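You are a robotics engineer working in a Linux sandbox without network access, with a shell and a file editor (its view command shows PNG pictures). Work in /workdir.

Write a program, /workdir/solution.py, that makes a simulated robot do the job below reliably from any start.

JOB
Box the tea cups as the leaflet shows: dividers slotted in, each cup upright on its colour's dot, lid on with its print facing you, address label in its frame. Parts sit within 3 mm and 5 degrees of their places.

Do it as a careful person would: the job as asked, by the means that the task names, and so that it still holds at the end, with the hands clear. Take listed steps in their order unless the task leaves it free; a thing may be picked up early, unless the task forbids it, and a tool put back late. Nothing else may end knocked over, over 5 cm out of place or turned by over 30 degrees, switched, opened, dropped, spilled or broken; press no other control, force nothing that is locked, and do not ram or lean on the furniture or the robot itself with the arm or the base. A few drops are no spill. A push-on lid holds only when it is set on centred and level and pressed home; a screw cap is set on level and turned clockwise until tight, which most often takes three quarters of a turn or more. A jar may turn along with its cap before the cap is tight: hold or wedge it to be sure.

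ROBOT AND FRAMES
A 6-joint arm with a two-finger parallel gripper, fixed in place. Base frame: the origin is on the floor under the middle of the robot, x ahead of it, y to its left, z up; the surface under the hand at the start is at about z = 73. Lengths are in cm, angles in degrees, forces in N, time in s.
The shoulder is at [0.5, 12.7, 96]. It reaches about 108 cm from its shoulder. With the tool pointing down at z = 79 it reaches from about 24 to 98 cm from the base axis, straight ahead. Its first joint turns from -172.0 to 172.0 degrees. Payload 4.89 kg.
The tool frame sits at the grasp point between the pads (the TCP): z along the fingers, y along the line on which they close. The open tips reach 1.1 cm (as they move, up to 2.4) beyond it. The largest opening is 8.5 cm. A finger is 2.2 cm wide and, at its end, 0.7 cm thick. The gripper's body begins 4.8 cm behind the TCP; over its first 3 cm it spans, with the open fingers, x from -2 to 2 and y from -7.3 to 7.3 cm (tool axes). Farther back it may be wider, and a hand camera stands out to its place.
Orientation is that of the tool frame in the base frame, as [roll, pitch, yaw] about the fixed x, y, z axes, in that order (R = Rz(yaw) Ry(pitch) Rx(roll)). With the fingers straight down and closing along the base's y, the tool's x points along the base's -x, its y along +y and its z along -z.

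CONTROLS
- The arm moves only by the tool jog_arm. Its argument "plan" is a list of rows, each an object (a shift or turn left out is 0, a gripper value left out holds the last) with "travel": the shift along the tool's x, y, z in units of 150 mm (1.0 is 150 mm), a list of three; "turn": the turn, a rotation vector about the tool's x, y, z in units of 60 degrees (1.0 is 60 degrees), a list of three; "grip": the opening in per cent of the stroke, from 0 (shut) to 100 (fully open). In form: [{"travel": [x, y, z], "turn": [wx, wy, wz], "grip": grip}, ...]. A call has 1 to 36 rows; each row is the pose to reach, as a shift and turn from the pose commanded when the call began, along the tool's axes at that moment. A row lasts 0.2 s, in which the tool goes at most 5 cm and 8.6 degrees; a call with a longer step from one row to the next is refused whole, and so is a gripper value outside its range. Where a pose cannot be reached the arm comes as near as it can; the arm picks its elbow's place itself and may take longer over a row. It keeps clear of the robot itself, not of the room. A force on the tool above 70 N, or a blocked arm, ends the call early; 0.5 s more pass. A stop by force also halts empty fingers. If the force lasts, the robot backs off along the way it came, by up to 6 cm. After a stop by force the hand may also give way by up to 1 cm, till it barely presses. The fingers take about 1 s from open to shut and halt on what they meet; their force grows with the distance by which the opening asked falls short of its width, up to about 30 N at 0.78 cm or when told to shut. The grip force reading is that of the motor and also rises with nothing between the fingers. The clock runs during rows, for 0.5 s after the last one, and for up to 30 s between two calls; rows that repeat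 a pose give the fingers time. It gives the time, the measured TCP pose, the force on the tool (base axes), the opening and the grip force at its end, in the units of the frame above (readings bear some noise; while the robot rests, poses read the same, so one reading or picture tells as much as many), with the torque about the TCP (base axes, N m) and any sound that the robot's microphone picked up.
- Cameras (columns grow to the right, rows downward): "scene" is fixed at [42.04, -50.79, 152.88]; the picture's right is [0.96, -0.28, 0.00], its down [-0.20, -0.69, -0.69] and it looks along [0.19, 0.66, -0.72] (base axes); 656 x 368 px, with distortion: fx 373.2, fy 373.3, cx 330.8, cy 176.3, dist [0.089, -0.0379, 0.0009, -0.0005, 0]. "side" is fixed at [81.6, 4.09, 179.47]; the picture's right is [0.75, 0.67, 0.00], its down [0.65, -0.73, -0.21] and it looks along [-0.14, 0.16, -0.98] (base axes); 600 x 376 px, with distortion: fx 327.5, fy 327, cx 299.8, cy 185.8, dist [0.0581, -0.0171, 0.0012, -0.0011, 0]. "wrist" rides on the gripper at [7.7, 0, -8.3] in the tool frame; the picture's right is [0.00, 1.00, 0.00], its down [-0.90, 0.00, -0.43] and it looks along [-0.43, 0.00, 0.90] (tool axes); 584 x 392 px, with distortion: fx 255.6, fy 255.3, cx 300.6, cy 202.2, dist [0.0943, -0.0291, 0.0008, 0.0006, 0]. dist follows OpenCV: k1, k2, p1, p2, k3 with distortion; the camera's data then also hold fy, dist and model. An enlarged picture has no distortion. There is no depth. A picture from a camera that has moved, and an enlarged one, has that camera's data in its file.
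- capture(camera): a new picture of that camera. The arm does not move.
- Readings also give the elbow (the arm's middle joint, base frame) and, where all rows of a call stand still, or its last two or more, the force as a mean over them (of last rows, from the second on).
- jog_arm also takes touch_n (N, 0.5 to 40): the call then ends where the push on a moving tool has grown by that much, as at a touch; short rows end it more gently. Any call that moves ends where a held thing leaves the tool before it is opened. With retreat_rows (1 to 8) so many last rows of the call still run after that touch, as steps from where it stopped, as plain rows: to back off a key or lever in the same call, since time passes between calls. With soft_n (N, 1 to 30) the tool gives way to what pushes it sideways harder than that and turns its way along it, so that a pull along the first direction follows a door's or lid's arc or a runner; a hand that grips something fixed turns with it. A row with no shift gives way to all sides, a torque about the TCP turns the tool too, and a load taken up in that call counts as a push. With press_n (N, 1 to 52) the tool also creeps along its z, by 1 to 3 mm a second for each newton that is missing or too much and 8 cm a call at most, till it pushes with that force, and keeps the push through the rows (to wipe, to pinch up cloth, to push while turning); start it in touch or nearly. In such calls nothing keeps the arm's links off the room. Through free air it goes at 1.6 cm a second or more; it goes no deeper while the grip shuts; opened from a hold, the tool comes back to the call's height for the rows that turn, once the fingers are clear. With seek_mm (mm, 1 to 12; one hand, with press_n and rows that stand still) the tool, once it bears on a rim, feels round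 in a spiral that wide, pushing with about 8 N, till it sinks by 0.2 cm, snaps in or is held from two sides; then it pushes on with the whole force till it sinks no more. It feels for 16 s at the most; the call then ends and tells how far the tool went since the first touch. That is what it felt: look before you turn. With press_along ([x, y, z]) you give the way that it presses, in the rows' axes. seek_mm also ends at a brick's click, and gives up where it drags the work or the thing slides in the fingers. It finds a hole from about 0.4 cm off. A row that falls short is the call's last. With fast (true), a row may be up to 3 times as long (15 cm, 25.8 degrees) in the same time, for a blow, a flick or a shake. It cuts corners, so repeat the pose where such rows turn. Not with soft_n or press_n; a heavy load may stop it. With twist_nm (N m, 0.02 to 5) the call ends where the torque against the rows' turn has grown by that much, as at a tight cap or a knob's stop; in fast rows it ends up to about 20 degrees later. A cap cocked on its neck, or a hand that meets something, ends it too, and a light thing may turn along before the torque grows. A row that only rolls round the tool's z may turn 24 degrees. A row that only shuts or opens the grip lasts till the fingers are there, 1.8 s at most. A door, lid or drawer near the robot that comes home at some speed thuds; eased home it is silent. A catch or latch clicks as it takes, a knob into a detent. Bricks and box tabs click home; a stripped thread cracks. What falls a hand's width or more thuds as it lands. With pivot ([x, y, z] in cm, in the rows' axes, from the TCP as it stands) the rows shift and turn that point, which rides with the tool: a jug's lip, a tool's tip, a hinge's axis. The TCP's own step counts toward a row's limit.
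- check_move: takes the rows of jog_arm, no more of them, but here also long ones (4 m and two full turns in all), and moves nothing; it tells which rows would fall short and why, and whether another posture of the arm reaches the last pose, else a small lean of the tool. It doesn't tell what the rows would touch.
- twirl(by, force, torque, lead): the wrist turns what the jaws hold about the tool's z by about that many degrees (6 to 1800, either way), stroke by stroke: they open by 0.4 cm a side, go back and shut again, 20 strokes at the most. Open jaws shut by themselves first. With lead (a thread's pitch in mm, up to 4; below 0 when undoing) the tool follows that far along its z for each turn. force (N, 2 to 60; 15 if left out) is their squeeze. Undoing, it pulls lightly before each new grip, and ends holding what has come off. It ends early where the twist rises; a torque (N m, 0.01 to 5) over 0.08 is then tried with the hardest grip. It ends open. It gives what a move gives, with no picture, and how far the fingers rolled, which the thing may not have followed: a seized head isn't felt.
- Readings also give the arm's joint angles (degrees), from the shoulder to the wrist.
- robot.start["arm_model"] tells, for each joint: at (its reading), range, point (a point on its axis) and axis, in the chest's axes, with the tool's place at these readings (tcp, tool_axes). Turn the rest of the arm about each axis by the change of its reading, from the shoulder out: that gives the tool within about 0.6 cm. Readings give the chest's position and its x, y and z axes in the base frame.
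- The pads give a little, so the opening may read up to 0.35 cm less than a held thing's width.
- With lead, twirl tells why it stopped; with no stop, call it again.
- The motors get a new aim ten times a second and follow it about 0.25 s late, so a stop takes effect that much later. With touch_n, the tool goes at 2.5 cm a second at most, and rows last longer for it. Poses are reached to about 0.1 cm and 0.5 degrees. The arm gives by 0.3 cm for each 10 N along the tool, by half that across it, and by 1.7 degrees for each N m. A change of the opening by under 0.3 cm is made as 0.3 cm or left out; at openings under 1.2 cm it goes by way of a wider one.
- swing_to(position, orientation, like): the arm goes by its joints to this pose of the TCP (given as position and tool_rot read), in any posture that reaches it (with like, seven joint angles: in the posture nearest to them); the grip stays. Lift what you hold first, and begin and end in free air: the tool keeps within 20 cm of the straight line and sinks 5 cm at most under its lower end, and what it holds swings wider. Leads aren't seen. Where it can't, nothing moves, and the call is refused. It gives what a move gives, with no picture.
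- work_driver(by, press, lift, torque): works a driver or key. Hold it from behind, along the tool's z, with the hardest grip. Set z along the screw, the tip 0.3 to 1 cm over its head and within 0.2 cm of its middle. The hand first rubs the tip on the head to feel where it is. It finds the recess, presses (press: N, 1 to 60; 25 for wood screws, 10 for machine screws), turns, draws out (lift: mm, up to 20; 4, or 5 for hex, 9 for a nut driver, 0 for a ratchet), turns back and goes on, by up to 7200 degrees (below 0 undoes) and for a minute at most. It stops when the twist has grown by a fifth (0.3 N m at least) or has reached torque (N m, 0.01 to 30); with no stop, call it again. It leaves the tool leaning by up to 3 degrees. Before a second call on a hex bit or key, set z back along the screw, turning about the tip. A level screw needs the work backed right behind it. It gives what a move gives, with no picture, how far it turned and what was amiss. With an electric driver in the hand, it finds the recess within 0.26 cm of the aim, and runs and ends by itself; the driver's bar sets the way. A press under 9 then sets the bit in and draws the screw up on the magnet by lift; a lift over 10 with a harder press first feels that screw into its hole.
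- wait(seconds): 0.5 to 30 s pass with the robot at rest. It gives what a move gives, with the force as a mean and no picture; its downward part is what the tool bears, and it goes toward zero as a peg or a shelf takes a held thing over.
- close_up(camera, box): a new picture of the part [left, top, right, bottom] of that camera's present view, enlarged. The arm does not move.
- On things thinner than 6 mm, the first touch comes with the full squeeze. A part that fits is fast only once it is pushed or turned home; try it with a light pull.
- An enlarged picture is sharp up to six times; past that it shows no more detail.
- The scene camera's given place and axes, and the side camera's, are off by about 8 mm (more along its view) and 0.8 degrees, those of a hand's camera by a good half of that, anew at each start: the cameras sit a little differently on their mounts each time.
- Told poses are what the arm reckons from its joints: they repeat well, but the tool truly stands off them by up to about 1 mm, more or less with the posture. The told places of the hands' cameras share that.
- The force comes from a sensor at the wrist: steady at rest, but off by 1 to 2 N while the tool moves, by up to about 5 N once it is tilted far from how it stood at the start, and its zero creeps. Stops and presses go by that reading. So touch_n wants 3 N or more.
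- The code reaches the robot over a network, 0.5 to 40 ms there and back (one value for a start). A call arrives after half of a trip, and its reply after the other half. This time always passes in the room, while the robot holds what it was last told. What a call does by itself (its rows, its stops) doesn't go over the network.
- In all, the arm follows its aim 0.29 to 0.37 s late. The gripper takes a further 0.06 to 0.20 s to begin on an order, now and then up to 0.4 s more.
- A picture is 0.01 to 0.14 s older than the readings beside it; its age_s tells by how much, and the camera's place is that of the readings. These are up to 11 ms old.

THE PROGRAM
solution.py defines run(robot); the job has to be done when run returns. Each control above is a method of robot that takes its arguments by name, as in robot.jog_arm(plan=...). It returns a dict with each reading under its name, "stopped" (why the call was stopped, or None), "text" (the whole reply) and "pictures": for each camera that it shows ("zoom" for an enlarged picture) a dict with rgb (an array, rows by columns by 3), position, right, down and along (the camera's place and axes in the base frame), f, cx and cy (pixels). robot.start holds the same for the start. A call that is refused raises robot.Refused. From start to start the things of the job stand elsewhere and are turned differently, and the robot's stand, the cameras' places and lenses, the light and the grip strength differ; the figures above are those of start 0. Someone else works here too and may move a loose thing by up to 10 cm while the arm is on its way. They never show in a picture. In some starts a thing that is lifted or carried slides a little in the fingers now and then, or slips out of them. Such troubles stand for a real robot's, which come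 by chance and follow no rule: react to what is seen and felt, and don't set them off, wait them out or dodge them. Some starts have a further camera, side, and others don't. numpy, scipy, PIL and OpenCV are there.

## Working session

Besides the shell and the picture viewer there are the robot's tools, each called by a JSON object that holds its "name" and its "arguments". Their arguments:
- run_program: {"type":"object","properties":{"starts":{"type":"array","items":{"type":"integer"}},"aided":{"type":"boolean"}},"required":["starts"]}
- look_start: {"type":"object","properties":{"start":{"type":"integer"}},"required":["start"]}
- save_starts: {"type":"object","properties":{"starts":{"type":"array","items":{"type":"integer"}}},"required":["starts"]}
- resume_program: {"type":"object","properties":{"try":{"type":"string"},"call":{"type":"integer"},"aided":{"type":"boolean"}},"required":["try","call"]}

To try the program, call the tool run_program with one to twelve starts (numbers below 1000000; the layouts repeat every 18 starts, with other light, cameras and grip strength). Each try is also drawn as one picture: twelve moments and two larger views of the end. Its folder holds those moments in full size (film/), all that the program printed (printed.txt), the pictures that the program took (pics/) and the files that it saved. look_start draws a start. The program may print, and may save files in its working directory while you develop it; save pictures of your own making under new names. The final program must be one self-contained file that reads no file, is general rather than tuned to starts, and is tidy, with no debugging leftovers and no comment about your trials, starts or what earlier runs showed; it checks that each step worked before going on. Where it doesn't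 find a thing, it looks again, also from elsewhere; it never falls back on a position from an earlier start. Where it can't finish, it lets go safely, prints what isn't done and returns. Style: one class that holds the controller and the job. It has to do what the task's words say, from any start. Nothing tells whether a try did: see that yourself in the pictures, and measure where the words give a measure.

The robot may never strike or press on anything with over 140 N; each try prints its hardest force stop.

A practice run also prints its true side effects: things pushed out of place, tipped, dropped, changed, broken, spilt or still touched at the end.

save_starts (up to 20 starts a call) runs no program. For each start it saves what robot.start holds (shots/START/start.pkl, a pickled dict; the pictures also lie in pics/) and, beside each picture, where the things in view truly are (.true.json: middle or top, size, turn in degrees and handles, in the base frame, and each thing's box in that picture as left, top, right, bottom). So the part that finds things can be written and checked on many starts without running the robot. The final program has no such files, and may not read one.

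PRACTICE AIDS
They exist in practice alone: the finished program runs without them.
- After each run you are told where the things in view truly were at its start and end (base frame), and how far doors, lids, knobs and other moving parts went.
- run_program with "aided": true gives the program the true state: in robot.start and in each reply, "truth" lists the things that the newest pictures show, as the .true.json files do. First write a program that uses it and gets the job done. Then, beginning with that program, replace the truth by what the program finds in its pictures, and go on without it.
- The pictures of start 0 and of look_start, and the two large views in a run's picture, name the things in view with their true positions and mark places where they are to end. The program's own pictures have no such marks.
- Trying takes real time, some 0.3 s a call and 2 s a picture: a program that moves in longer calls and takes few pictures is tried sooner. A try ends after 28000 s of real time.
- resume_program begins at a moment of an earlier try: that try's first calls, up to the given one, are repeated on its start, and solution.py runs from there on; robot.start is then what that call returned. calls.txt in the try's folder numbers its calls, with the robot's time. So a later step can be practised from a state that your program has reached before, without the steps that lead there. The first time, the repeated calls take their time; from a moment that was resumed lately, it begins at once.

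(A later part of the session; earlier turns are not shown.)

```bash
cd /workdir && cat src/12_fit.py
```

```text
def shows(view, points):
    """Whether the points lie in the picture and clear of the fingers."""
    local = (np.asarray(points, float) - view.place) @ view.axes
    across, down = (local[..., k] / np.maximum(local[..., 2], 1e-3) for k in (0, 1))
    return in_picture(view, points) & ((down < 0.08 + 0.006 * view.opening) | (np.abs(across) < view.opening / 24))


def light(rgb):
    return np.log(rgb + 12)


def slope(values, step, order=1, blur=0.7):
    """A derivative along each row of samples, per pixel; the samples lie step pixels apart."""
    return ndimage.gaussian_filter1d(values, blur / step, 1, order=order, mode="nearest") / step ** order


def any_edge(rgb, step, _scale=None):
    return np.linalg.norm(slope(light(rgb), step), axis=-1)


def rising_edge(rgb, step, _scale):
    return slope(light(rgb.max(-1)), step)


def paper_edge(rgb, step, _scale):
    return -slope(light(rgb.min(-1)), step)


def gold_line(rgb, step, scale):
    """How clearly the frame's line runs through each sample, at scale pixels to the centimetre."""
    blur = max(0.8, 0.4 * FRAME_LINE * scale)
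    return -slope(np.sqrt(np.maximum(rgb[..., 1] - 0.6 * rgb[..., 2], 0) + 4) / 3, step, 2, blur) * blur ** 2


def fit_outline(views, model, state, reaches, response=any_edge, weights=None):
    """Fit a model's edges to the pictures. The model gives points and tangents for a state and a view.

    Returns the state and the share of the model's visible points that found an edge where the fit puts it.
    """
    start = state = np.array(state, float)
    weights = np.full(len(state), 0.05) if weights is None else np.asarray(weights)
    for reach in reaches:
        marks, count = [], 0
        for view in views:
            points, tangents = model(state, view)
            index = np.flatnonzero(shows(view, points))
            if len(index) < 3:
                continue
            pixels = project(view, points[index])
            normals = (project(view, points[index] + 0.01 * tangents[index]) - pixels)[:, ::-1] * [-1, 1]
            normals /= np.linalg.norm(normals, axis=1, keepdims=True) + 1e-12
            scale = view.focal[0] / np.median((points[index] - view.place) @ view.axes[:, 2])
            span = max(reach * scale, 1.2)
            offsets = np.linspace(-1, 1, 81) * (span + 3 + 0.15 * scale)
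            rays = (pixels[:, None] + normals[:, None] * offsets[None, :, None]).astype(np.float32)
            rgb = cv2.remap(view.rgb, rays[..., 0], rays[..., 1], cv2.INTER_CUBIC, borderMode=cv2.BORDER_REPLICATE)
            inside = np.abs(offsets) <= span
            shift, strength = peak_offsets(
                response(np.clip(rgb, 0, 255), offsets[1] - offsets[0], scale)[:, inside], offsets[inside])
            found = (strength > 0.04) & (np.abs(shift) < 0.95 * span)
            marks.append((view, index[found], (pixels + normals * shift[:, None])[found], normals[found], scale))
            count += len(index)
        if count == 0 or sum(len(mark[1]) for mark in marks) < 2 * len(state):
            return state, 0.0

        def misfit(state):
            return np.concatenate([np.sum((project(view, model(state, view)[0][index]) - pixels) * normals, 1) / scale
                                   for view, index, pixels, normals, scale in marks] + [weights * (state - start)])

        fit = least_squares(misfit, state, loss="cauchy", f_scale=reach / 5)
        state = fit.x
    limits = np.concatenate([np.full(len(mark[1]), max(0.05, 0.6 / mark[4])) for mark in marks])
    return state, np.sum(np.abs(fit.fun[:len(limits)]) < limits) / count


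def edge_field(rgb):
    """The direction of the edges in a picture as doubled angles, of length near 1 where an edge is clear."""
    logs = ndimage.gaussian_filter(light(rgb), (0.8, 0.8, 0))
    slopes = np.gradient(logs, axis=0) + 1j * np.gradient(logs, axis=1)
    return np.sum(slopes ** 2, -1) / (np.sum(np.abs(slopes) ** 2, -1) + 0.04 ** 2)


def peaks(score, least, spacing):
    """Indices of the local maxima above the least score, the highest first."""
    found = np.argwhere((score == ndimage.maximum_filter(score, spacing)) & (score > least))
    return sorted(map(tuple, found), key=lambda index: -score[index])


def bore_outline(centre, axes=np.eye(3)):
    rays = circle(48) @ axes.T
    return centre + rays * CUP_BORE, np.cross(axes[:, 2], rays)


def blend(views, grid, feature, margin=0.0):
    """A feature of the pictures on a level grid, averaged over the views with most weight on the steepest."""
    total, seen = 0.0, 1e-3
    size = 2 * int(margin / (grid[1, 0, 0] - grid[0, 0, 0])) + 1
    for view in views:
        weight = ndimage.minimum_filter(shows(view, grid), size, mode="nearest") * (
            (view.place[2] - grid[0, 0, 2]) / np.linalg.norm(grid - view.place, axis=-1)) ** 3
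        total, seen = total + weight * feature(sample(view, grid)), seen + weight
    return total / seen


def match(grid, radius, yaws, *layers):
    """Slide a turning template over the grid. A layer is a feature map and its weights at (along, across).

    An edge field counts as 1 on edges across the yaw and -1 on edges along it.
    Returns the best score at each place and the yaw that gave it.
    """
    offsets = radii(radius, grid[1, 0, 0] - grid[0, 0, 0])
    best, best_yaw = np.full(grid.shape[:2], -np.inf), np.zeros(grid.shape[:2])
    for yaw in yaws:
        spin = np.exp(-1j * np.radians(yaw))
        local = offsets * spin
        score = sum(cv2.filter2D(np.float32((feature * spin ** 2).real if np.iscomplexobj(feature) else feature), -1,
                                 np.float32(weights(local.real, local.imag)), borderType=cv2.BORDER_CONSTANT)
                    for feature, weights in layers)
        best_yaw[score > best] = yaw
        best = np.maximum(best, score)
    return best, best_yaw


def mean_over(mask):
    return mask / np.sum(mask)


def outside(along, across, half):
    """The distance beyond a rectangle's outline; below 0 within it."""
    return np.maximum(np.abs(along) - half[0], np.abs(across) - half[1])


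def tinted(rgb, middle, spread, least):
    """From 0 to 1, how surely a colour has about that hue and at least that saturation."""
    return (np.clip((saturation(rgb) - least) / 0.1, 0, 1)
            * np.clip((spread - np.abs(wrap(hue(rgb) - middle))) / 8, 0, 1))


def card_brown(rgb):
    return tinted(rgb, 32, 24, 0.15)


def gold(rgb):
    return tinted(rgb, 40, 28, 0.2)


def maroon(rgb):
    return tinted(rgb, 350, 24, 0.2)


def thin_lines(rgb):
    """From 0 to 1, how clearly a thin bright line of the dividers' colour runs through each sample."""
    logs = light(rgb[..., 0])
    xx, xy, yy = (ndimage.gaussian_filter(logs, 1.3, order=order) for order in ((2, 0), (1, 1), (0, 2)))
    on_lid = ndimage.grey_opening(maroon(rgb), 3)
    return np.clip((np.hypot(xx - yy, 2 * xy) - xx - yy) / 0.08, 0, 1) * card_brown(rgb) * (1 - ndimage.maximum_filter(on_lid, 9))


def find_dividers(views, centre, half, length, yaws=range(0, 180, 2)):
    """Standing dividers of this length whose top edges lie at the centre's height, the clearest first."""
    grid = level_grid(centre, half, 0.12)

    def weights(along, across):
        strip, past = np.exp(-(across / 0.16) ** 2), np.abs(along) - length / 2
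        return mean_over(strip * (past < 0)) - 0.5 * mean_over(strip * (past > 0.2) * (past < 1.5))

    score, yaw = match(grid, length / 2 + 1.5, yaws, (blend(views, grid, thin_lines), weights))
    return [SimpleNamespace(place=grid[index], yaw=yaw[index], length=length, score=score[index])
            for index in peaks(score, 0.3, int(6 / 0.12))]


def find_lid(views, centre, half):
    """The lid whose top lies at the centre's height; its yaw points from the handle to the frame."""
    grid = level_grid(centre, half, 0.25)

    def top(along, across):
        beyond = outside(along, across, LID_HALF)
        return mean_over(beyond < 0) - 0.5 * mean_over((beyond > 0.2) * (beyond < 1.5))

    def frame(along, across):
        beyond = np.abs(outside(along - FRAME_AT, across, FRAME_HALF))
        return mean_over(beyond < 0.25) - mean_over((beyond > 0.5) * (beyond < 1.0))

    golden = blend(views, grid, gold)
    score, yaw = match(grid, 17, range(0, 360, 3), (np.maximum(blend(views, grid, maroon), golden), top), (golden, frame))
    index = np.unravel_index(np.argmax(score), score.shape)
    return SimpleNamespace(place=grid[index], yaw=yaw[index], score=score[index])


def find_label(views, centre, half):
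    """The label lying at the centre's height; its yaw is the way its text reads."""
    grid = level_grid(centre, half, 0.15)

    def paper(rgb):
        logs = light(rgb.min(-1))
        sheet = ndimage.grey_closing(logs, 7)
        return np.clip((logs - ndimage.minimum_filter(sheet, 9)) / 0.25, 0, 1) * (saturation(rgb) < 0.2)

    def ink(rgb):
        logs = light(rgb.max(-1))
        return np.clip((ndimage.grey_closing(logs, 7) - logs) / 0.4, 0, 1)

    def margin(along, across):
        beyond = outside(along, across, LABEL_HALF)
        return mean_over((beyond < -0.08) * (beyond > -0.4)) - mean_over((beyond > 0.1) * (beyond < 0.45))

    def barcode(along, across):
        return mean_over(outside(along, across + 1.4, (2.5, 0.45)) < 0) - mean_over(np.abs(outside(along, across, LABEL_HALF)) < 0.3)

    score, yaw = match(grid, 5.2, range(0, 360, 4), (blend(views, grid, paper), margin), (blend(views, grid, ink), barcode))
    index = np.unravel_index(np.argmax(score), score.shape)
    return SimpleNamespace(place=grid[index], yaw=yaw[index], score=score[index])


def find_leaflet(views, centre, half):
    """The middle of the leaflet's lower edge, which lies at the centre's height, and the way it leans back."""
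    grid = level_grid(centre, half, 0.25)

    def brighter(rgb):
        return np.clip(ndimage.gaussian_filter(light(rgb.min(-1)), 1, order=(1, 0)) / 0.06, -1, 1)

    def foot(along, across):
        strip, past = np.exp(-(along / 0.3) ** 2), np.abs(across) - LEAFLET_WIDTH / 2
        return mean_over(strip * (past < 0)) - 0.3 * mean_over(strip * (past > 0.3) * (past < 3))

    score, yaw = match(grid, LEAFLET_WIDTH / 2 + 3, np.arange(-20, 20.1, 1), (blend(views, grid, brighter), foot))
    index = np.unravel_index(np.argmax(score), score.shape)
    up, side, _ = (turn(Z, yaw[index]) @ turn(Y, -LEAFLET_LEAN)).T
    ys = np.arange(-50, 50, 0.2)
    sheet = grid[index] + np.arange(1, 12)[:, None, None] * up + ys[:, None] * side
    rise = sum(np.mean(np.clip(slope(light(sample(view, sheet).min(-1)), 1, blur=2) / 0.06, -1, 1) * shows(view, sheet), 0)
               for view in views)
    width = round(LEAFLET_WIDTH / 0.2)
    middle = ys[np.argmax(rise[:-width] - rise[width:])] + LEAFLET_WIDTH / 2
    return SimpleNamespace(place=grid[index] + side * middle, yaw=yaw[index], score=score[index])


def find_cups(views, centre, half):
    """Upright cups whose rims lie at the centre's height, the clearest first."""
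    grid = level_grid(centre, half, 0.1)
    offsets = radii(CUP_RADIUS + 0.3, 0.1)
    ring = sum(np.exp(-((np.abs(offsets) - radius) / 0.1) ** 2) for radius in (CUP_BORE, CUP_RADIUS))
    kernel = mean_over(ring) * np.exp(-2j * np.angle(offsets))
    score = blend(views, grid, lambda rgb: fftconvolve(edge_field(rgb), kernel, "same").real, 1.8)
    cups = []
    for index in peaks(score, 0.57, 35):
        watching = [view for view in views if shows(view, bore_outline(grid[index])[0]).mean() > 0.8]
        place, share = fit_outline(watching, lambda p, _: bore_outline(at_height(p, centre[2])), grid[index][:2],
                                   (0.25, 0.12), rising_edge)
        place = at_height(place, centre[2])
        if share > 0.3:
            inside = place + circle(24)[None] * np.array([1.3, 1.6, 1.9])[:, None, None]
            colour = colour_name(np.array([sample(view, inside) for view in watching]))
            cups.append(SimpleNamespace(place=place, axis=Z, colour=colour, share=share, score=score[index]))
    return cups


def cup_outline(rim, axis, view):
    """Points and tangents on the silhouette of a cup."""
    toward = view.place - rim + axis * CUP_HEIGHT / 2
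    side = np.cross(axis, toward) / np.linalg.norm(np.cross(axis, toward))
    depths = np.linspace(0.3, CUP_HEIGHT - 0.1, 16)
    widths = np.interp(depths, [0, 3.5, 5.3, CUP_HEIGHT], [CUP_RADIUS, 2.05, 1.92, CUP_FOOT])
    curves = [rim - np.outer(depths, axis) + np.outer(widths, side) * sign for sign in (1, -1)]
    arc = np.linspace(0.4, np.pi - 0.4, 12)
    bulge = np.cross(side, axis) * np.sign(toward @ axis)
    curves += [middle + radius * (np.outer(np.cos(arc), side) + np.outer(np.sin(arc), bulge * sign))
               for middle, radius, sign in ((rim, CUP_RADIUS, -1), (rim - axis * CUP_HEIGHT, CUP_FOOT, 1))]
    return np.concatenate(curves), np.concatenate([np.gradient(curve, axis=0) for curve in curves])


def fit_fallen_cup(views, middle, yaw):
    """The cup that lies about there and along the yaw, with its mouth whichever way fits the pictures better."""
    def pose(state):
        axis = turn(Z, state[3]) @ turn(Y, state[4]) @ X
        return state[:3] + axis * CUP_HEIGHT / 2, axis

    views = sorted((view for view in views if shows(view, middle + circle(8) * 3).all()),
                   key=lambda view: np.linalg.norm(view.place - middle))[:5]
    state, share = max((fit_outline(views, lambda state, view: cup_outline(*pose(state), view), [*middle, way, 0],
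                                    (0.8, 0.4, 0.2), any_edge, [0.05, 0.05, 0.3, 0.003, 0.02])
                        for way in (yaw, yaw + 180)), key=lambda fit: fit[1])
    rim, axis = pose(state)
    top = state[:3] + np.linspace(-2, 2, 9)[:, None, None] * axis + circle(6) * 0.8 + Z * 1.6
    colour = colour_name(np.array([sample(view, top) for view in views])) if views else None
    return SimpleNamespace(place=rim, axis=axis, colour=colour, share=share)


def find_fallen_cups(views, centre, half):
    """Places at the centre's height, and yaws, where something like a cup lies on its side; the clearest first."""
    grid = level_grid(centre, half, 0.15)

    def outline(along, across):
        sides = np.exp(-((np.abs(across) - CUP_RADIUS) / 0.25) ** 2) * (np.abs(along) < 2.5)
        ends = np.exp(-((np.abs(along) - CUP_HEIGHT / 2) / 0.5) ** 2) * (np.abs(across) < 1.3)
        return 0.7 * mean_over(ends) - mean_over(sides)

    score, yaw = match(grid, 5, range(0, 180, 6), (blend(views, grid, edge_field, 0.6), outline))
    return [(grid[index], yaw[index], score[index]) for index in peaks(score, 0.3, 20)]


def rectangle(half, step=0.25, inset=0.35):
    """Points on the outline of a level rectangle, with their anticlockwise tangents."""
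    points, tangents = [], []
    for quarter in range(4):
        out, ahead = turn(Z, 90 * quarter)[:, :2].T
        span = half[1 - quarter % 2] - inset
        for t in np.linspace(-span, span, int(2 * span / step)):
            points.append(out * half[quarter % 2] + ahead * t)
            tangents.append(ahead)
    return np.array(points), np.array(tangents)


def placed(outline, place, axes):
    return place + outline[0] @ axes.T, outline[1] @ axes.T


def fit_level(views, outline, thing, reaches, response):
    """The place and yaw at which a level outline fits the pictures, starting from the thing's."""
    height = thing.place[2]
    state, share = fit_outline(views, lambda p, _: placed(outline, at_height(p, height), turn(Z, p[2])),
                               [*thing.place[:2], thing.yaw], reaches, response, [0.05, 0.05, 0.005])
    return SimpleNamespace(place=at_height(state, height), yaw=state[2], share=share)


def frame_outline():
    """The line of the gold frame, from the middle of the lid's top."""
    points, tangents = rectangle(FRAME_HALF)
    return points + X * FRAME_AT, tangents


def hand_points(opening):
    """Points on the hand's surface, in the tool frame."""
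    half, tip = opening / 2, tip_reach(opening)
    profile = np.array([(1.1, half, tip), (1.1, half + 0.7, tip), (1.1, half + 1.3, tip - 0.8), (1.4, half + 1.3, -1.2),
                        (1.4, half + 3.2, -2.2), (2.0, max(half + 3.7, 6.2), -5.5), (2.0, 7.3, -7.8), (3.75, 3.75, -10)])
    camera = np.array([(3.75, 1.5, -9.3), (6.3, 1.5, -9.3), (8.8, 1.5, -8.2), (9.8, 1.5, -10.6), (7.3, 1.5, -11.7)])
    cable = np.array([(-2.0, 1.5, -8.2), (-5.7, 1.5, -8.2), (-5.7, 1.5, -12.0)])

    def dense(corners):
        return np.concatenate([np.linspace(a, b, 4) for a, b in zip(corners, corners[1:])])

    return np.concatenate([dense(profile) * (x, y, 1) for x in (-1, 0, 1) for y in (-1, 1)]
                          + [dense(part) * (1, y, 1) for part in (camera, cable) for y in (-1, 0, 1)])


def pinching(yaw, elevation):
    """Tool axes that point along the yaw and down by the elevation, with one finger over the other."""
    return turn(Z, yaw) @ turn(Y, elevation - 90) @ facing(90)


def measure_divider(view, divider):
    """The divider's place and yaw from a picture taken nearly in its plane, or None where it is not there."""
    along, across, _ = turn(Z, divider.yaw).T
    half = divider.length / 2
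    ts, ss = np.arange(-half + 0.2, half - 0.1, 0.1), np.arange(-50, 51) * 0.025
    pixel = np.linalg.norm(divider.place - view.place) / view.focal[0]
    rgb = sample(view, divider.place + ts[:, None, None] * along + ss[None, :, None] * across)
    edges = np.minimum(any_edge(rgb, 0.025 / pixel), 0.3)
    tops = np.sqrt(np.roll(edges, 6, 1) * np.roll(edges, -6, 1)) * card_brown(rgb) * light(rgb[..., 0])
    ends = np.arange(-36, 37) / 2
    first, last = (grid[..., None] for grid in np.meshgrid(ends, ends, indexing="ij"))
    columns = 50 + first + (last - first) * (ts + half) / (2 * half)
    score = ndimage.map_coordinates(tops, [np.arange(len(ts)) + 0 * columns, columns], order=1).mean(-1)
    first, last = ends[list(np.unravel_index(np.argmax(score), score.shape))] * 0.025
    yaw = divider.yaw + np.degrees((last - first) / (2 * half))
    place, along = divider.place + across * (first + last) / 2, turn(Z, yaw) @ X

    offsets = np.arange(-60, 61) * 0.025
    ends = place + along * (np.array([-half, half])[:, None, None] + offsets[:, None])
    rgb = sample(view, ends)
    brown = card_brown(rgb)
    falls = (np.roll(brown, 8, 1) - np.roll(brown, -8, 1)) * [[-1], [1]]
    stops = any_edge(rgb, 0.025 / pixel) * np.maximum(falls, 0) * shows(view, ends)
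    (shift,), (strength,) = peak_offsets(stops.sum(0)[None, 10:-10], offsets[10:-10])
    if score.max() < 0.4 or strength < 0.04:
        return None
    return SimpleNamespace(place=place + along * shift, yaw=yaw, length=divider.length, score=score.max(), strength=strength)


def fit_lid(views, lid, reaches):
    """The lid's pose, fitted to the line of its frame from a guess; None where the pictures don't bear it out."""
    outline = frame_outline()

    def pose(state):
        return lid.place + lid.axes @ state[:3], lid.axes @ turn(state[3:], 1)

    state, share = fit_outline(views, lambda state, _: placed(outline, *pose(state)), np.zeros(6), reaches, gold_line,
                               [0.05, 0.05, 0.05, 0.02, 0.01, 0.01])
    place, axes = pose(state)
    return SimpleNamespace(place=place, axes=axes, yaw=heading(axes[:, 0]), share=share) if share > 0.6 else None
```

```bash
cd /workdir && cat src/20_ctrl.py
```

```text
class Trouble(Exception):
    """A step did not work."""


class CupBoxer:
    """The arm's controller and the packing job."""

    def __init__(self, robot):
        self.robot = robot
        self.reading = robot.start
        self.aim, self.aim_axes = self.pose()
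        self.mount = np.zeros(6)
        self.balance = np.ones(3)
        self.table = TABLE_ABOUT
        self.box = self.box_axes = self.box_yaw = self.dot_colours = None
        self.lid = self.label = self.leaflet = self.ground = self.load = None
        self.cups, self.dividers, self.racks, self.views = [], [], [], []
        self.measure_arm(robot.start)

    # ---------------------------------------------------------------- the arm

    def measure_arm(self, start):
        """Link lengths from the arm's model."""
        model = start["arm_model"]
        points, axes = np.array(model["point"]), np.array(model["axis"])
        side = axes[1]

        def in_plane(vector):
            return np.linalg.norm(vector - side * (vector @ side))

        wrist = points[5] + axes[5] * ((points[6] - points[5]) @ axes[5])
        self.arm = SimpleNamespace(
            shoulder=np.array(start["chest position"]) + points[0],
            length=in_plane(points[3] - points[1]) + in_plane(points[4] - points[3]),
            offset=(wrist - points[0]) @ side,
            link=np.linalg.norm(wrist - points[5]),
            tool=np.linalg.norm(np.array(model["tcp"]) - wrist))

    def posture(self, place, axes):
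        """How the arm stands for a pose: the reach left over, the last joint's angle and the wrist's joints."""
        arm = self.arm
        wrist = place - axes[:, 2] * arm.tool
        out = wrist - arm.shoulder
        side = turn(Z, heading(out) - np.degrees(np.arcsin(min(1.0, arm.offset / flat(out))))) @ Y
        link = np.cross(axes[:, 2], side)
        link /= np.linalg.norm(link)
        bend = wrist - link * arm.link
        forearm = bend - side * arm.offset
        roll = np.degrees(np.arctan2(axes[:, 1] @ link, -axes[:, 0] @ link))
        return SimpleNamespace(spare=arm.length - np.linalg.norm(forearm - arm.shoulder), roll=roll,
                               joints=np.array([wrist, bend, (bend + forearm) / 2, forearm]))

    def reaches(self, place, axes, spare=0.3):
        posture = self.posture(place, axes)
        return posture.spare > spare and abs(posture.roll) < ROLL_LIMIT

    def within_reach(self, place, axes, spare=1.0):
        """The place, drawn toward the robot as far as the arm needs."""
        place = np.array(place, float)
        inward = at_height(self.arm.shoulder - place, 0)
        inward /= np.linalg.norm(inward)
        for _ in range(200):
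            if self.posture(place, axes).spare > spare:
                break
            place += inward * 0.25
        return place

    def pose(self):
        return (np.array(self.reading["position"], float),
                Rotation.from_euler("xyz", self.reading["tool_rot"], degrees=True).as_matrix())

    def follow(self, poses, opening=None, free=True, **options):
        """Run through the poses, one to a row. Returns why the arm stopped early, or None."""
        while poses:
            rows = []
            for place, axes in poses[:36]:
                rotation = turn_vector(self.aim_axes.T @ axes)
                if np.linalg.norm(rotation) > 140:
                    break
                rows.append({"travel": (self.aim_axes.T @ (place - self.aim) / 15).tolist(),
                             "turn": (rotation / 60).tolist()})
            if opening is not None:
                rows[0]["grip"] = float(np.clip(100 * opening / STROKE, 0, 100))
            self.reading = self.robot.jog_arm(plan=rows, **options)
            self.aim, self.aim_axes = poses[len(rows) - 1]
            poses = poses[len(rows):]
            place, axes = self.pose()
            twist = turn_vector(axes @ self.aim_axes.T)
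            miss = max(np.linalg.norm(place - self.aim) / 0.25, np.linalg.norm(twist) / 0.7)
            stop = self.reading["stopped"] or (free and miss > 3 and "the arm fell short")
            if stop or free:
                # The rows count from the robot's own aim, so the aim kept here is eased toward the readings.
                trust = 1.0 if stop or miss > 1 else 0.2
                self.aim = self.aim + trust * (place - self.aim)
                self.aim_axes = turn(twist, trust) @ self.aim_axes
            self.check_load()
            if stop:
                return stop
        return None

    def holds(self, width):
        return width - min(0.45, width / 2) < self.reading["opening"] < width + 0.3 and self.reading["finger_force"] > 5

    def check_load(self):
        """Raise a trouble if the thing that should be in the jaws is gone."""
        if self.load and not self.holds(self.load.width):
            load, self.load = self.load, None
            self.set_jaws(0)
            if not self.holds(load.width):
                raise Trouble(f"{load.name} slipped out of the fingers")
            self.load = load

    def line(self, start, start_axes, place, axes, step):
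        """Poses along a straight line; the tool rolls the way round that its last joint allows."""
        swing = np.cross(start_axes[:, 2], axes[:, 2])
        swing *= np.degrees(np.arcsin(min(1.0, np.linalg.norm(swing)))) / max(np.linalg.norm(swing), 1e-9)
        roll = turn_vector((turn(swing, 1) @ start_axes).T @ axes)[2]
        joint_roll = self.posture(place, axes).roll - self.posture(start, start_axes).roll
        roll = joint_roll + wrap(roll - joint_roll)
        count = int(np.ceil(max(np.linalg.norm(place - start) / step,
                                np.hypot(roll, np.linalg.norm(swing)) / min(8.0, 3 * step + 2), 1)))
        return [(start + (place - start) * t, turn(swing, t) @ start_axes @ turn(Z, roll * t))
                for t in np.arange(1, count + 1) / count]

    def move(self, place, axes=None, opening=None, step=CARRY_STEP):
        """Go straight through free air."""
        poses = self.line(self.aim, self.aim_axes, place, self.aim_axes if axes is None else axes, step)
        self.go(poses, opening)

    def go(self, poses, opening=None):
        stop = self.follow(poses + poses[-1:], opening)
        if stop:
            raise Trouble(f"a move ended early: {stop}")

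    def home_in(self, place, axes):
        """Go to a pose nearby and take out what the arm is left off by."""
        for _ in range(3):
            self.move(place, axes, step=0.5)
            at, turned = self.pose()
            if np.linalg.norm(at - place) < 0.05 and np.linalg.norm(turn_vector(turned.T @ axes)) < 0.16:
                break
            self.aim, self.aim_axes = at, turned

    def travel(self, place, axes, height, opening=None):
        """Rise to this height over the table, cross over in front of the leaflet and come down to the pose."""
        start = at_height(self.aim, max(self.table + height, self.aim[2]))
        end = at_height(place, max(self.table + height, place[2]))
        corners = [(start, self.aim_axes), (end, axes), (place, axes)]
        if self.leaflet and (flat(end - start) > 6 or np.linalg.norm(turn_vector(axes.T @ self.aim_axes)) > 10):
            corners[1:1] = [(self.before_leaflet(*corner), corner[1]) for corner in corners[:2]]
        poses = [(self.aim, self.aim_axes)]
        for corner in corners:
            if np.linalg.norm(corner[0] - poses[-1][0]) > 0.01 or not np.allclose(corner[1], poses[-1][1]):
                poses += self.line(*poses[-1], *corner, CARRY_STEP if self.load else FREE_STEP)
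        self.go([(self.within_reach(p, a, 0.1), a) for p, a in poses[1:] or poses], opening)

    def before_leaflet(self, place, axes):
        """The place, drawn toward the robot till the hand can turn there without meeting the leaflet's plane."""
        points = np.array([place - Z * 7, place, place - axes[:, 2] * 8.5, *self.posture(place, axes).joints])
        gaps = self.over_leaflet(points) - [2.5, 6, 11, 8, 8, 8, 8]
        return place + X * min(0.0, gaps.min()) / np.sin(np.radians(LEAFLET_LEAN))

    def over_leaflet(self, points):
        return (points - self.leaflet.place) @ turn(Z, self.leaflet.yaw) @ turn(Y, -LEAFLET_LEAN) @ Z

    def lower(self, place, force=4, step=0.4):
        """Go to the place until the tool touches. Returns how far above it the tool ends."""
        self.follow(self.line(self.aim, self.aim_axes, place, self.aim_axes, step), touch_n=force, free=False)
        return self.pose()[0][2] - place[2]

    def press(self, force):
        self.follow([(self.aim, self.aim_axes)] * 4, press_n=force, free=False)
        self.aim = at_height(self.aim, self.pose()[0][2])

    def set_jaws(self, opening):
        self.follow([(self.aim, self.aim_axes)] * 3, opening, free=False)

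    def grip(self, place, width, name):
        """Come down to the place and close the jaws on a thing of this width."""
        if self.lower(place, force=5, step=0.5) > 0.3:
            raise Trouble(f"the fingers met something above {name}")
        opening = self.reading["opening"]
        self.set_jaws(0)
        if not self.holds(width):
            self.set_jaws(opening)
            raise Trouble(f"the jaws missed {name}")
        self.load = SimpleNamespace(name=name, width=width, place=place, axes=self.aim_axes)

    def release(self, play=1.3):
        """Open the jaws by the play and rise clear of what they held."""
        self.load = None
        self.set_jaws(self.reading["opening"] + play)
        self.move(self.within_reach(self.aim + Z * 4.5, self.aim_axes, 0.1), step=1.5)

    def slide_in(self, place, axes, enough):
        """Lower the held part from just over its place till it is within enough of it, nudging it past rims."""
        for x, y, twist in NUDGES:
            goal = place + axes @ [x, y, 0]
            self.home_in(at_height(goal, self.aim[2]), turn(Z, twist) @ axes)
            if self.lower(goal - Z * 0.15, step=0.3) < enough:
                return
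            self.move(self.aim + Z * 0.8, step=0.4)
        raise Trouble(f"{self.load.name} does not go into its place")

    def push_down(self, top, force):
        """Push with the shut fingertips on a surface that belongs at top. Returns how far above that it ends."""
        place = top + Z * tip_reach(0)
        self.travel(place + Z * 3.2, facing(self.box_yaw + 45), place[2] + 3.2 - self.table, 0)
        return self.lower(place - Z * 0.8, force, 0.3) - 0.8

    def stand_clear(self):
        """Put a held thing back where it was taken, let go and rise."""
        with suppress(Trouble):
            if self.load:
                self.travel(self.load.place + Z * 4, self.load.axes, self.aim[2] - self.table + 3)
                self.slide_in(self.load.place, self.load.axes, 1.2)
        with suppress(Trouble):
            if self.load:
                self.release()
            self.move(self.within_reach(at_height(self.aim, max(self.aim[2], self.table + 16)), self.aim_axes, 0.1))

    # ---------------------------------------------------------------- the cameras

    def look(self):
        picture = self.robot.capture(camera="wrist")["pictures"]["wrist"]
        view = make_view(picture, self.mount, self.reading["opening"])
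        view.rgb /= self.balance
        return view

    def viewpoint(self, target, distance, yaw=0.0, pitch=0.0, above=0.0):
        """The pose from which the wrist camera has the target at this distance, so many degrees above its middle."""
        axes = facing(yaw, pitch)
        sight = axes @ turn(Y, above - CAMERA_TILT) @ Z
        return target - sight * distance - axes @ CAMERA_AT, axes

    def look_at(self, target, distance, yaw=0.0, pitch=0.0, above=0.0):
        """Look from that viewpoint, or from the nearest one in reach, with the jaws open."""
        for pitch in np.arange(pitch, -46, -5):
            place, axes = self.viewpoint(target, distance, yaw, pitch, above)
            if flat(self.within_reach(place, axes) - place) < 0.1 * distance:
                break
        self.travel(self.within_reach(place, axes), axes, 18, STROKE)
        return self.look()

    # ---------------------------------------------------------------- the box

    def in_box(self, point):
        return self.box + np.asarray(point, float) @ self.box_axes.T

    def box_guesses(self):
        """Places where a picture shows something like the dots, the clearest first; then from further viewpoints."""
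        views = [make_view(picture) for picture in self.robot.start["pictures"].values()]
        for y in (None, 10, -25, 40, -50):
            if y is not None:
                self.travel(np.array([60, y, self.table + 45]), facing(), 35, STROKE)
                views = [self.look()]
            guesses = [find_dot_grid(view, [72, 0], (40, 70)) for view in views]
            for score, centre, yaw in sorted(guesses, key=lambda guess: -guess[0]):
                if score > 5.5:
                    yield centre, yaw

    def find_box(self):
        for centre, yaw in self.box_guesses():
            place, axes = self.viewpoint(centre, 38, 0, 12)
            self.travel(self.within_reach(place, axes), axes, 30, STROKE)
            score, centre, yaw = find_dot_grid(self.look(), centre, 25)
            if score > 6 and self.calibrate(centre, yaw):
                return
        raise Trouble("the box was not found")

    def calibrate(self, centre, yaw):
        """Fit the box's pose and the wrist camera's mounting to the dots, seen from several sides."""
        views = [self.look_at(centre, distance, side, pitch, 4) for side, pitch, distance in (
            (45, 15, 28), (90, 22, 33), (90, -8, 31), (0, 12, 25), (-45, 15, 28), (-90, 22, 33), (-90, -8, 31))]
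        views += [self.look_at(centre + Y * y, 30, 0, 16, 4) for y in (-15, 15)]
        guesses = [find_dot_grid(view, centre, 16) for view in views]
        dots = [middle + CELLS @ turn(Z, turned).T for _, middle, turned in guesses]
        state = np.concatenate([np.zeros(6), centre, [0, 0, yaw]])

        def layout(state):
            for view in views:
                remount(view, state[:6])
            return state[6:9] + CELLS @ turn(state[9:], 1).T

        for reach in (0.6, 0.3):
            seen = [(view, cell, find_dot(view, dot, reach)) for view, guess in zip(views, dots)
                    for cell, dot in enumerate(guess)]
            seen = [(view, cell, project(view, dot)) for view, cell, dot in seen if dot is not None]
            if len(seen) < 25:
                return False

            def misfit(state):
                model = layout(state)
                return np.concatenate([project(view, model[cell]) - pixel for view, cell, pixel in seen]
                                      + [0.2 * state[:6], 0.3 * state[9:11]])

            fit = least_squares(misfit, state, loss="cauchy" if reach < 0.5 else "soft_l1", f_scale=0.4)
            state = fit.x
            dots = [layout(state)] * len(views)
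        if len({cell for _, cell, _ in seen}) < len(CELLS) or np.median(np.abs(fit.fun)) > 0.5:
            return False
        self.mount, self.box, self.box_yaw, self.box_axes = state[:6], state[6:9], state[11], turn(Z, state[11])
        self.table = self.box[2] - FLOOR
        pixels = np.concatenate([view.rgb[::4, ::4].reshape(-1, 3) for view in views]) + 1
        self.balance = self.balance * np.median(pixels / pixels.mean(1, keepdims=True), axis=0)
        self.dot_colours = [self.dot_colour([view for view, c, _ in seen if c == cell], dots[0][cell])
                            for cell in range(len(CELLS))]
        return True

    @staticmethod
    def dot_colour(views, dot):
        """The dot's colour, taken against the floor round it."""
        points = dot + circle(16)[None] * np.array([0.5, 0.9, 1.8])[:, None, None]
        colours = [sample(view, points) for view in views]
        return colour_name(np.array([200 * rgb[:2] / np.median(rgb[2] + 1, axis=0) for rgb in colours]))
```

```bash
cd /workdir && cat src/30_job.py
```

```text
    # ---------------------------------------------------------------- the table

    def on_table(self, point):
        """A place given along the box's axes from its middle, with its height over the table."""
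        return self.in_box(point) - Z * FLOOR

    def beyond_box(self, points):
        local = (np.asarray(points) - self.box) @ self.box_axes
        return outside(local[..., 0], local[..., 1], BOX_HALF)

    def survey(self, wide=False):
        """Look over the table round the box and note where the parts are."""
        xs, ys = ((-22, -3, 16), np.linspace(-40, 40, 5)) if wide else ((-14, 10), np.linspace(-30, 30, 4))
        self.views = [self.look_at(self.on_table([x, y, 5]), 44 if wide else 38, 0, 8, 8)
                      for row, x in enumerate(xs) for y in ys[::(-1) ** row]]
        half = np.array([40, 56] if wide else [31, 46])
        self.cups = self.upright_cups(self.views, self.on_table([-2, 0, 0]), half)
        self.dividers = self.standing_dividers(self.views)
        self.lid = self.lid_in(self.views, self.on_table([-2, 0, 0]), half + 4)
        label = find_label(self.views, self.on_table([-4, 0, LABEL_HEIGHT]), half - 2)
        self.label = label if label.score > 0.7 else None
        if self.leaflet is None:
            leaflet = find_leaflet(self.views, self.on_table([17, 0, 0.5]), (11, 50))
            self.leaflet = leaflet if leaflet.score > 0.4 else None

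    def note_fixtures(self):
        """The racks under the dividers, and the stretch of table that the box and the cups show to be there."""
        self.racks = [(at_height(divider.place, self.table + RACK_HEIGHT), divider.yaw, (0.2 * divider.length + 2, 1.2))
                      for divider in self.dividers]
        places = (np.array([self.box] + [thing.place for thing in self.cups + self.dividers]) - self.box) @ self.box_axes
        self.ground = places.min(0) + 2, places.max(0) - 2

    def clearance(self, points, but=None):
        """For each point, about how far it is from the nearest thing on the table."""
        blocks = [(self.on_table([0, 0, WALL]), self.box_yaw, BOX_HALF + 0.8)] + self.racks
        if self.lid:
            blocks += [(self.lid.place, self.lid.yaw, LID_HALF),
                       (self.lid.place + Z * HANDLE_HEIGHT, self.lid.yaw, HANDLE_HALF)]
        if self.label:
            blocks.append((self.label.place, self.label.yaw, LABEL_HALF + 1))
        gaps = []
        for top, yaw, half in blocks:
            local = (points - top) @ turn(Z, yaw)
            gaps.append(np.maximum(outside(local[..., 0], local[..., 1], half), local[..., 2]))
        for cup in self.cups:
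            if cup is not but:
                offset = points - cup.place + cup.axis * CUP_HEIGHT / 2
                gaps.append(outside(offset @ cup.axis, np.linalg.norm(np.cross(offset, cup.axis), axis=-1),
                                    (CUP_HEIGHT / 2, CUP_RADIUS)))
        if self.leaflet:
            beside = np.abs((points - self.leaflet.place) @ turn(Z, self.leaflet.yaw) @ Y) - LEAFLET_WIDTH / 2
            gaps.append(np.maximum(beside, self.over_leaflet(points)) - 0.6)
        return np.min(gaps, axis=0)

    def room(self, place, axes, opening, but=None):
        """The least gap round the hand and wrist on the way straight down to a pose; below 0 if out of reach."""
        if not (self.reaches(place, axes) and self.reaches(place + Z * 4.5, axes, 0.1)):
            return -np.inf
        rises = np.arange(0, 10, 3)[:, None, None] * Z
        hand, joints = place + hand_points(opening) @ axes.T, self.posture(place, axes).joints
        return min(min(self.clearance(points + rises, but).min(), points[:, 2].min() - self.table) - radius
                   for points, radius in ((hand, 0.0), (joints, 6.5)))

    # ---------------------------------------------------------------- the dividers

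    def standing_dividers(self, views):
        centre, half = self.on_table([-4, 0, RACK_TOP]), (26, 42)
        found = [d for d in find_dividers(views, centre, half, LONG) if d.score > 0.55 and self.beyond_box(d.place) > 0][:1]
        for divider in find_dividers(views, centre, half, SHORT):
            if divider.score > 0.45 and self.beyond_box(divider.place) > 0 and all(
                    flat(divider.place - other.place) > (LONG / 2 if other.length == LONG else 2) for other in found):
                found.append(divider)
        return found

    def slot_divider(self, length, top, yaw):
        """Fetch a divider and slide it into the grooves; its top edge is to end at top, along the yaw."""
        divider = next((divider for divider in self.dividers if divider.length == length), None)
        if divider is None:
            raise Trouble("no divider was found")
        self.dividers = [other for other in self.dividers if other is not divider]
        grip = np.array([0.0 if length == LONG else 2.2, 0.0, 1.7 - tip_reach(DIVIDER_THICKNESS)])
        sides = [side for side in wrap(divider.yaw + np.array([0, 180]))
                 if abs(self.posture(divider.place, facing(side)).roll) < ROLL_LIMIT - 8]
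        divider.yaw = max(sides, key=lambda side: self.posture(divider.place + facing(side) @ grip, facing(side)).spare
                          - 0.01 * abs(side - yaw))
        divider = measure_divider(self.look_at(divider.place, 13 + 0.44 * length, divider.yaw, 8, -3), divider)
        if divider is None:
            raise Trouble("a divider is not where it was seen")
        axes = facing(divider.yaw)
        place = divider.place + axes @ grip
        self.travel(place + Z * 3, axes, 12, 1.8)
        self.grip(place, DIVIDER_THICKNESS, "a divider")
        axes = facing(yaw)
        place = top + axes @ grip
        self.travel(place + Z * (DIVIDER_HEIGHT + 1.5), axes, 13.5)
        self.slide_in(place, axes, DIVIDER_HEIGHT - 1.3)
        self.release()

    def divider_is_home(self, length, top, yaw):
        """Push on both halves of the divider and feel whether its top edge is level with the walls."""
        return all(abs(self.push_down(top + turn(Z, yaw) @ X * side * 0.28 * length, 8)) < 0.25 for side in (1, -1))

    # ---------------------------------------------------------------- the cups

    def upright_cups(self, views, centre, half):
        """The cups that stand on the table round the centre, and in the box."""
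        cups = [cup for cup in find_cups(views, at_height(centre, self.table + CUP_HEIGHT), half)
                if self.beyond_box(cup.place) > 0]
        if self.beyond_box(centre) < np.min(half):
            cups += [cup for cup in find_cups(views, self.in_box(Z * CUP_HEIGHT), BOX_HALF + 3)
                     if self.beyond_box(cup.place) < 0]
        return cups

    def cup_near(self, place, distance):
        return min((cup for cup in self.cups if flat(cup.place - place) < distance), default=None,
                   key=lambda cup: flat(cup.place - place))

    def note_cups(self, view, near):
        """Bring the list of cups up to date with a picture; returns the cup that stands near a place, if any."""
        found = [cup for cup in self.upright_cups([view], near, 13)
                 if flat(cup.place - near) < 2.4 or not self.cup_near(cup.place, 2.4)]
        self.cups = found + [cup for cup in self.cups if flat(cup.place - near) > 2.4]
        return self.cup_near(near, 2.4)

    @staticmethod
    def cup_grip(cup, axes):
        """Where the TCP goes to take the cup."""
        depth = 0.9 + 1.1 * np.linalg.norm(np.cross(axes[:, 2], cup.axis))
        return cup.place - cup.axis * depth - axes[:, 2] * (tip_reach(2 * CUP_RADIUS) - 1.0)

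    def cup_play(self, cup):
        """How much wider than the cup the jaws are to stand round it."""
        return 0.75 if self.beyond_box(cup.place) < 0 else 1.8

    def plan_cup_grip(self, cup):
        """The tool axes, as nearly along the cup as may be, that reach it with room round the hand."""
        yaws = np.arange(-175, 180, 10) if cup.axis[2] > 0.95 else heading(cup.axis) + np.array([0, 180])
        best = (-1.0, None)
        for axes in sorted((facing(yaw, pitch) for yaw in yaws for pitch in range(-55, 56, 5)),
                           key=lambda axes: axes[:, 2] @ cup.axis):
            slant = np.degrees(np.arccos(np.clip(-axes[:, 2] @ cup.axis, -1, 1)))
            cost = (slant > 2) + slant / 45 + abs(abs(heading(-axes[:, 0])) - 45) / 400
            if 7.5 - cost > best[0]:
                room = self.room(self.cup_grip(cup, axes), axes, 2 * CUP_RADIUS + self.cup_play(cup), cup)
                best = max(best, (12 * min(room, 0.5) + min(room, 1.5) - cost, axes), key=lambda pair: pair[0])
        if best[1] is None:
            raise Trouble(f"there is no room to take a {cup.colour} cup")
        return best[1]

    def take_cup(self, cup):
        """Grip the cup, with a look at it from high and from low on the way down. Returns the cup as last seen."""
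        axes, colour = self.plan_cup_grip(cup), cup.colour
        for rise in (9, 4.5):
            over = self.cup_grip(cup, axes) + Z * rise
            self.travel(over, axes, 15 if rise > 5 else 0, STROKE if rise > 5 else 2 * CUP_RADIUS + self.cup_play(cup))
            cup = self.note_cups(self.look(), cup.place)
            if cup is None or cup.colour != colour:
                raise Trouble(f"a {colour} cup is not where it was seen")
        place = self.cup_grip(cup, axes)
        self.move(place + Z * 3.5)
        self.grip(place, 2 * CUP_RADIUS - 0.1, f"a {colour} cup")
        self.cups = [other for other in self.cups if other is not cup]
        return cup

    def put_cup(self, cup, rim, rotation):
        """Carry the held cup over, turned by the rotation, and set it down with its rim's middle at this place."""
        place, axes = rim + rotation @ (self.aim - cup.place), rotation @ self.aim_axes
        cup = SimpleNamespace(place=rim, axis=rotation @ cup.axis, colour=cup.colour)
        height = FLOOR + 2 * CUP_HEIGHT + 1.6 + place[2] - rim[2]
        self.travel(at_height(place, self.table + height), axes, height)
        if self.lower(place - Z * 0.3, step=0.5) > 1.6:
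            raise Trouble(f"a {cup.colour} cup did not go down")
        self.release(self.cup_play(cup))
        self.cups.append(cup)

    def free_spots(self, near):
        """Places on clear table where the upright hand reaches, the best first."""
        low, high = self.ground
        spots = self.on_table(level_grid(at_height((low + high) / 2, 0), (high - low)[:2] / 2, 1.5).reshape(-1, 3))
        gaps = self.clearance(spots + Z * 1.5) - CUP_RADIUS
        order = np.argsort(flat(spots - near) / 30 - np.minimum(gaps, 3.5))
        return [spots[k] for k in order if gaps[k] > 1 and self.reaches(spots[k] + Z * 7, facing(), 3)]

    def set_cup_aside(self, cup):
        """Stand the held cup on clear table; if the hand is too slanted for that, lay it with its mouth to the robot."""
        if -self.aim_axes[:, 2] @ cup.axis > 0.5:
            righting = turn(np.cross(cup.axis, Z) / max(flat(cup.axis), 1e-9), np.degrees(np.arccos(cup.axis[2])))
            middle, yaws = CUP_HEIGHT / 2, (0, 30, -30, 60, -60, 90, -90, 135, -135, 180)
        else:
            righting = turn(Z, 180 - heading(cup.axis))
            middle, yaws = CUP_RADIUS, (0, 25, -25, 50, -50)
        best = (0.0, None, None)
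        for spot in self.free_spots(cup.place)[:120:3]:
            for yaw in yaws:
                rotation = turn(Z, yaw) @ righting
                rim = spot + Z * middle + rotation @ cup.axis * CUP_HEIGHT / 2
                room = self.room(rim + rotation @ (self.aim - cup.place), rotation @ self.aim_axes, STROKE - 2)
                best = max(best, (min(room, 1.5) - abs(yaw) / 500, rim, rotation), key=lambda entry: entry[0])
            if best[0] > 1.1:
                break
        if best[1] is None:
            raise Trouble(f"there is no room to set a {cup.colour} cup down")
        self.put_cup(cup, *best[1:])

    def loose_cup(self, colour):
        """The cup of this colour to pack next."""
        packed = [self.cup_near(self.in_box(CELLS[cell]), 2) for cell, dot in enumerate(self.dot_colours) if dot == colour]
        cups = [cup for cup in self.cups if cup.colour == colour and all(cup is not other for other in packed)]
        if not cups:
            raise Trouble(f"no {colour} cup was found")
        return min(cups, key=lambda cup: flat(cup.place - self.arm.shoulder))

    def pack_cup(self, cell):
        """Bring a cup to the cell; one that the upright hand can't take is first set down where it can."""
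        colour, rim = self.dot_colours[cell], self.in_box(CELLS[cell] + Z * CUP_HEIGHT)
        for _ in range(5):
            cup = self.take_cup(self.cup_near(rim, 2) or self.loose_cup(colour))
            if cup.colour == colour and cup.axis[2] > 0.99 and self.aim_axes[2, 2] < -0.999:
                yaw = heading(-self.aim_axes[:, 0]) - self.box_yaw
                self.put_cup(cup, rim, turn(Z, np.copysign(45, yaw) - yaw))
                return
            self.set_cup_aside(cup)

    def cup_is_home(self, cell):
        """Look whether a cup of the dot's colour stands upright on it."""
        rim = self.in_box(CELLS[cell] + Z * CUP_HEIGHT)
        if np.linalg.norm(self.aim - rim - Z * 5) > 1.5:
            self.travel(rim + Z * 5, facing(self.box_yaw), 16)
        self.set_jaws(STROKE)
        cup = self.note_cups(self.look(), rim)
        return bool(cup) and cup.colour == self.dot_colours[cell] and flat(cup.place - rim) < 0.22

    # ---------------------------------------------------------------- the lid

    def lid_in(self, views, centre, half):
        """The lid, lying on the table or on something."""
        for rise in (0, 2, 4.5, 7.5):
            lid = find_lid(views, at_height(centre, self.table + LID_HEIGHT + rise), half)
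            if lid.score > 1.0:
                lid.axes = turn(Z, lid.yaw)
                return lid
        return None

    def measure_lid(self, near):
        """Look closely at the lid whose top is near this place."""
        views = [self.look_at(near, 26, 0, 12, 8)]
        self.lid = self.lid_in(views, near, 24)
        if self.lid:
            frame = self.lid.place + self.lid.axes @ X * FRAME_AT
            views += [self.look_at(frame + Y * y, 19, 0, 18, 4) for y in (-6, 6)]
            self.lid = fit_lid(views, self.lid, (1.2, 0.6, 0.3, 0.15))
        return self.lid

    def close_lid(self):
        lid = self.lid and self.measure_lid(self.lid.place)
        if not lid:
            raise Trouble("the lid was not found")
        hold = Z * (HANDLE_HEIGHT + tip_reach(2 * HANDLE_HALF[1]) - 2.0)
        self.travel(lid.place + lid.axes @ (hold + Z * 4), lid.axes @ facing(180), lid.place[2] - self.table + 9, 4.5)
        lid = fit_lid([self.look()], lid, (0.6, 0.3, 0.15))
        if not lid:
            raise Trouble("the lid is not where it was seen")
        self.grip(lid.place + lid.axes @ hold, 2 * HANDLE_HALF[1], "the lid")
        seat, seat_axes = self.on_table([0, 0, LID_SEAT + LID_HEIGHT]), turn(Z, self.box_yaw - 90)
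        place, axes = seat + hold, seat_axes @ facing(180)
        self.travel(place + Z * 8.2, axes, max(place[2] + 8.2, self.aim[2] + 3) - self.table)
        at, turned = self.pose()
        lid = fit_lid([self.look()], SimpleNamespace(place=at - hold, axes=turned @ facing(180).T), (1.2, 0.6, 0.3, 0.15))
        if not lid:
            raise Trouble("the lid has shifted in the fingers")
        rotation = seat_axes @ lid.axes.T
        place, axes = seat + rotation @ (at - lid.place), rotation @ turned
        self.home_in(place + Z * 8, axes)
        if self.lower(place + Z * (WALL - LID_SEAT + 1.0)) > 0.3:
            raise Trouble("the lid does not pass the cups")
        self.slide_in(place, axes, WALL - LID_SEAT - 1.3)
        self.press(15)
        self.release(3)
        self.lid = SimpleNamespace(place=seat, axes=seat_axes, yaw=self.box_yaw - 90)

    def lid_is_home(self):
        """Look whether the lid sits on the box the right way round, and push both its ends home."""
        seat = self.on_table([0, 0, LID_SEAT + LID_HEIGHT])
        lid = self.measure_lid(seat)
        if not lid or flat(lid.place - seat) > 0.5 or abs(wrap(lid.yaw - self.box_yaw + 90)) > 3:
            return False
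        heights = [self.push_down(seat + self.box_axes @ Y * y, 12) for y in (FRAME_AT, -FRAME_AT)]
        return max(np.abs(heights)) < 0.25

    # ---------------------------------------------------------------- the job

    def steps(self):
        """The leaflet's steps: what each makes sure of, how it is done and how it is checked."""
        top = FLOOR + DIVIDER_HEIGHT
        slots = [("the long divider", LONG, self.on_table([0, 0, top]), self.box_yaw + 90)]
        slots += [(f"short divider {k + 1}", SHORT, self.on_table([0, (k - 1.5) * PITCH, top]), self.box_yaw)
                  for k in range(4)]
        steps = [(name, self.slot_divider, self.divider_is_home, slot) for name, *slot in slots]
        steps += [(f"cup {cell + 1} ({colour})", self.pack_cup, self.cup_is_home, [cell])
                  for cell, colour in enumerate(self.dot_colours)]
        return steps + [("the lid", self.close_lid, self.lid_is_home, [])]

    def make_sure(self, step, check, arguments):
        """Do a step and check it. Until the check passes, look over the table again and repeat the step."""
        for count in range(TRIES):
            trouble = Trouble("it does not sit in its place")
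            try:
                if count:
                    self.survey(wide=count % 2 == 0)
                step(*arguments)
            except Trouble as raised:
                trouble = raised
                self.stand_clear()
            if check(*arguments):
                return
        raise trouble

    def work(self):
        left = ["the dividers", "the cups", "the lid", "the label"]
        try:
            self.find_box()
            self.survey()
            self.note_fixtures()
            steps = self.steps()
            for done, (_, step, check, arguments) in enumerate(steps):
                left = [name for name, *_ in steps[done:]]
                self.make_sure(step, check, arguments)
            print("Done: the cups are boxed, the lid is on and the label is in its frame.")
        except (Trouble, self.robot.Refused) as trouble:
            print(f"Stopped: {trouble}. Not done: {', '.join(left)}.")
        with suppress(self.robot.Refused):
            self.stand_clear()


def run(robot):
    CupBoxer(robot).work()
```

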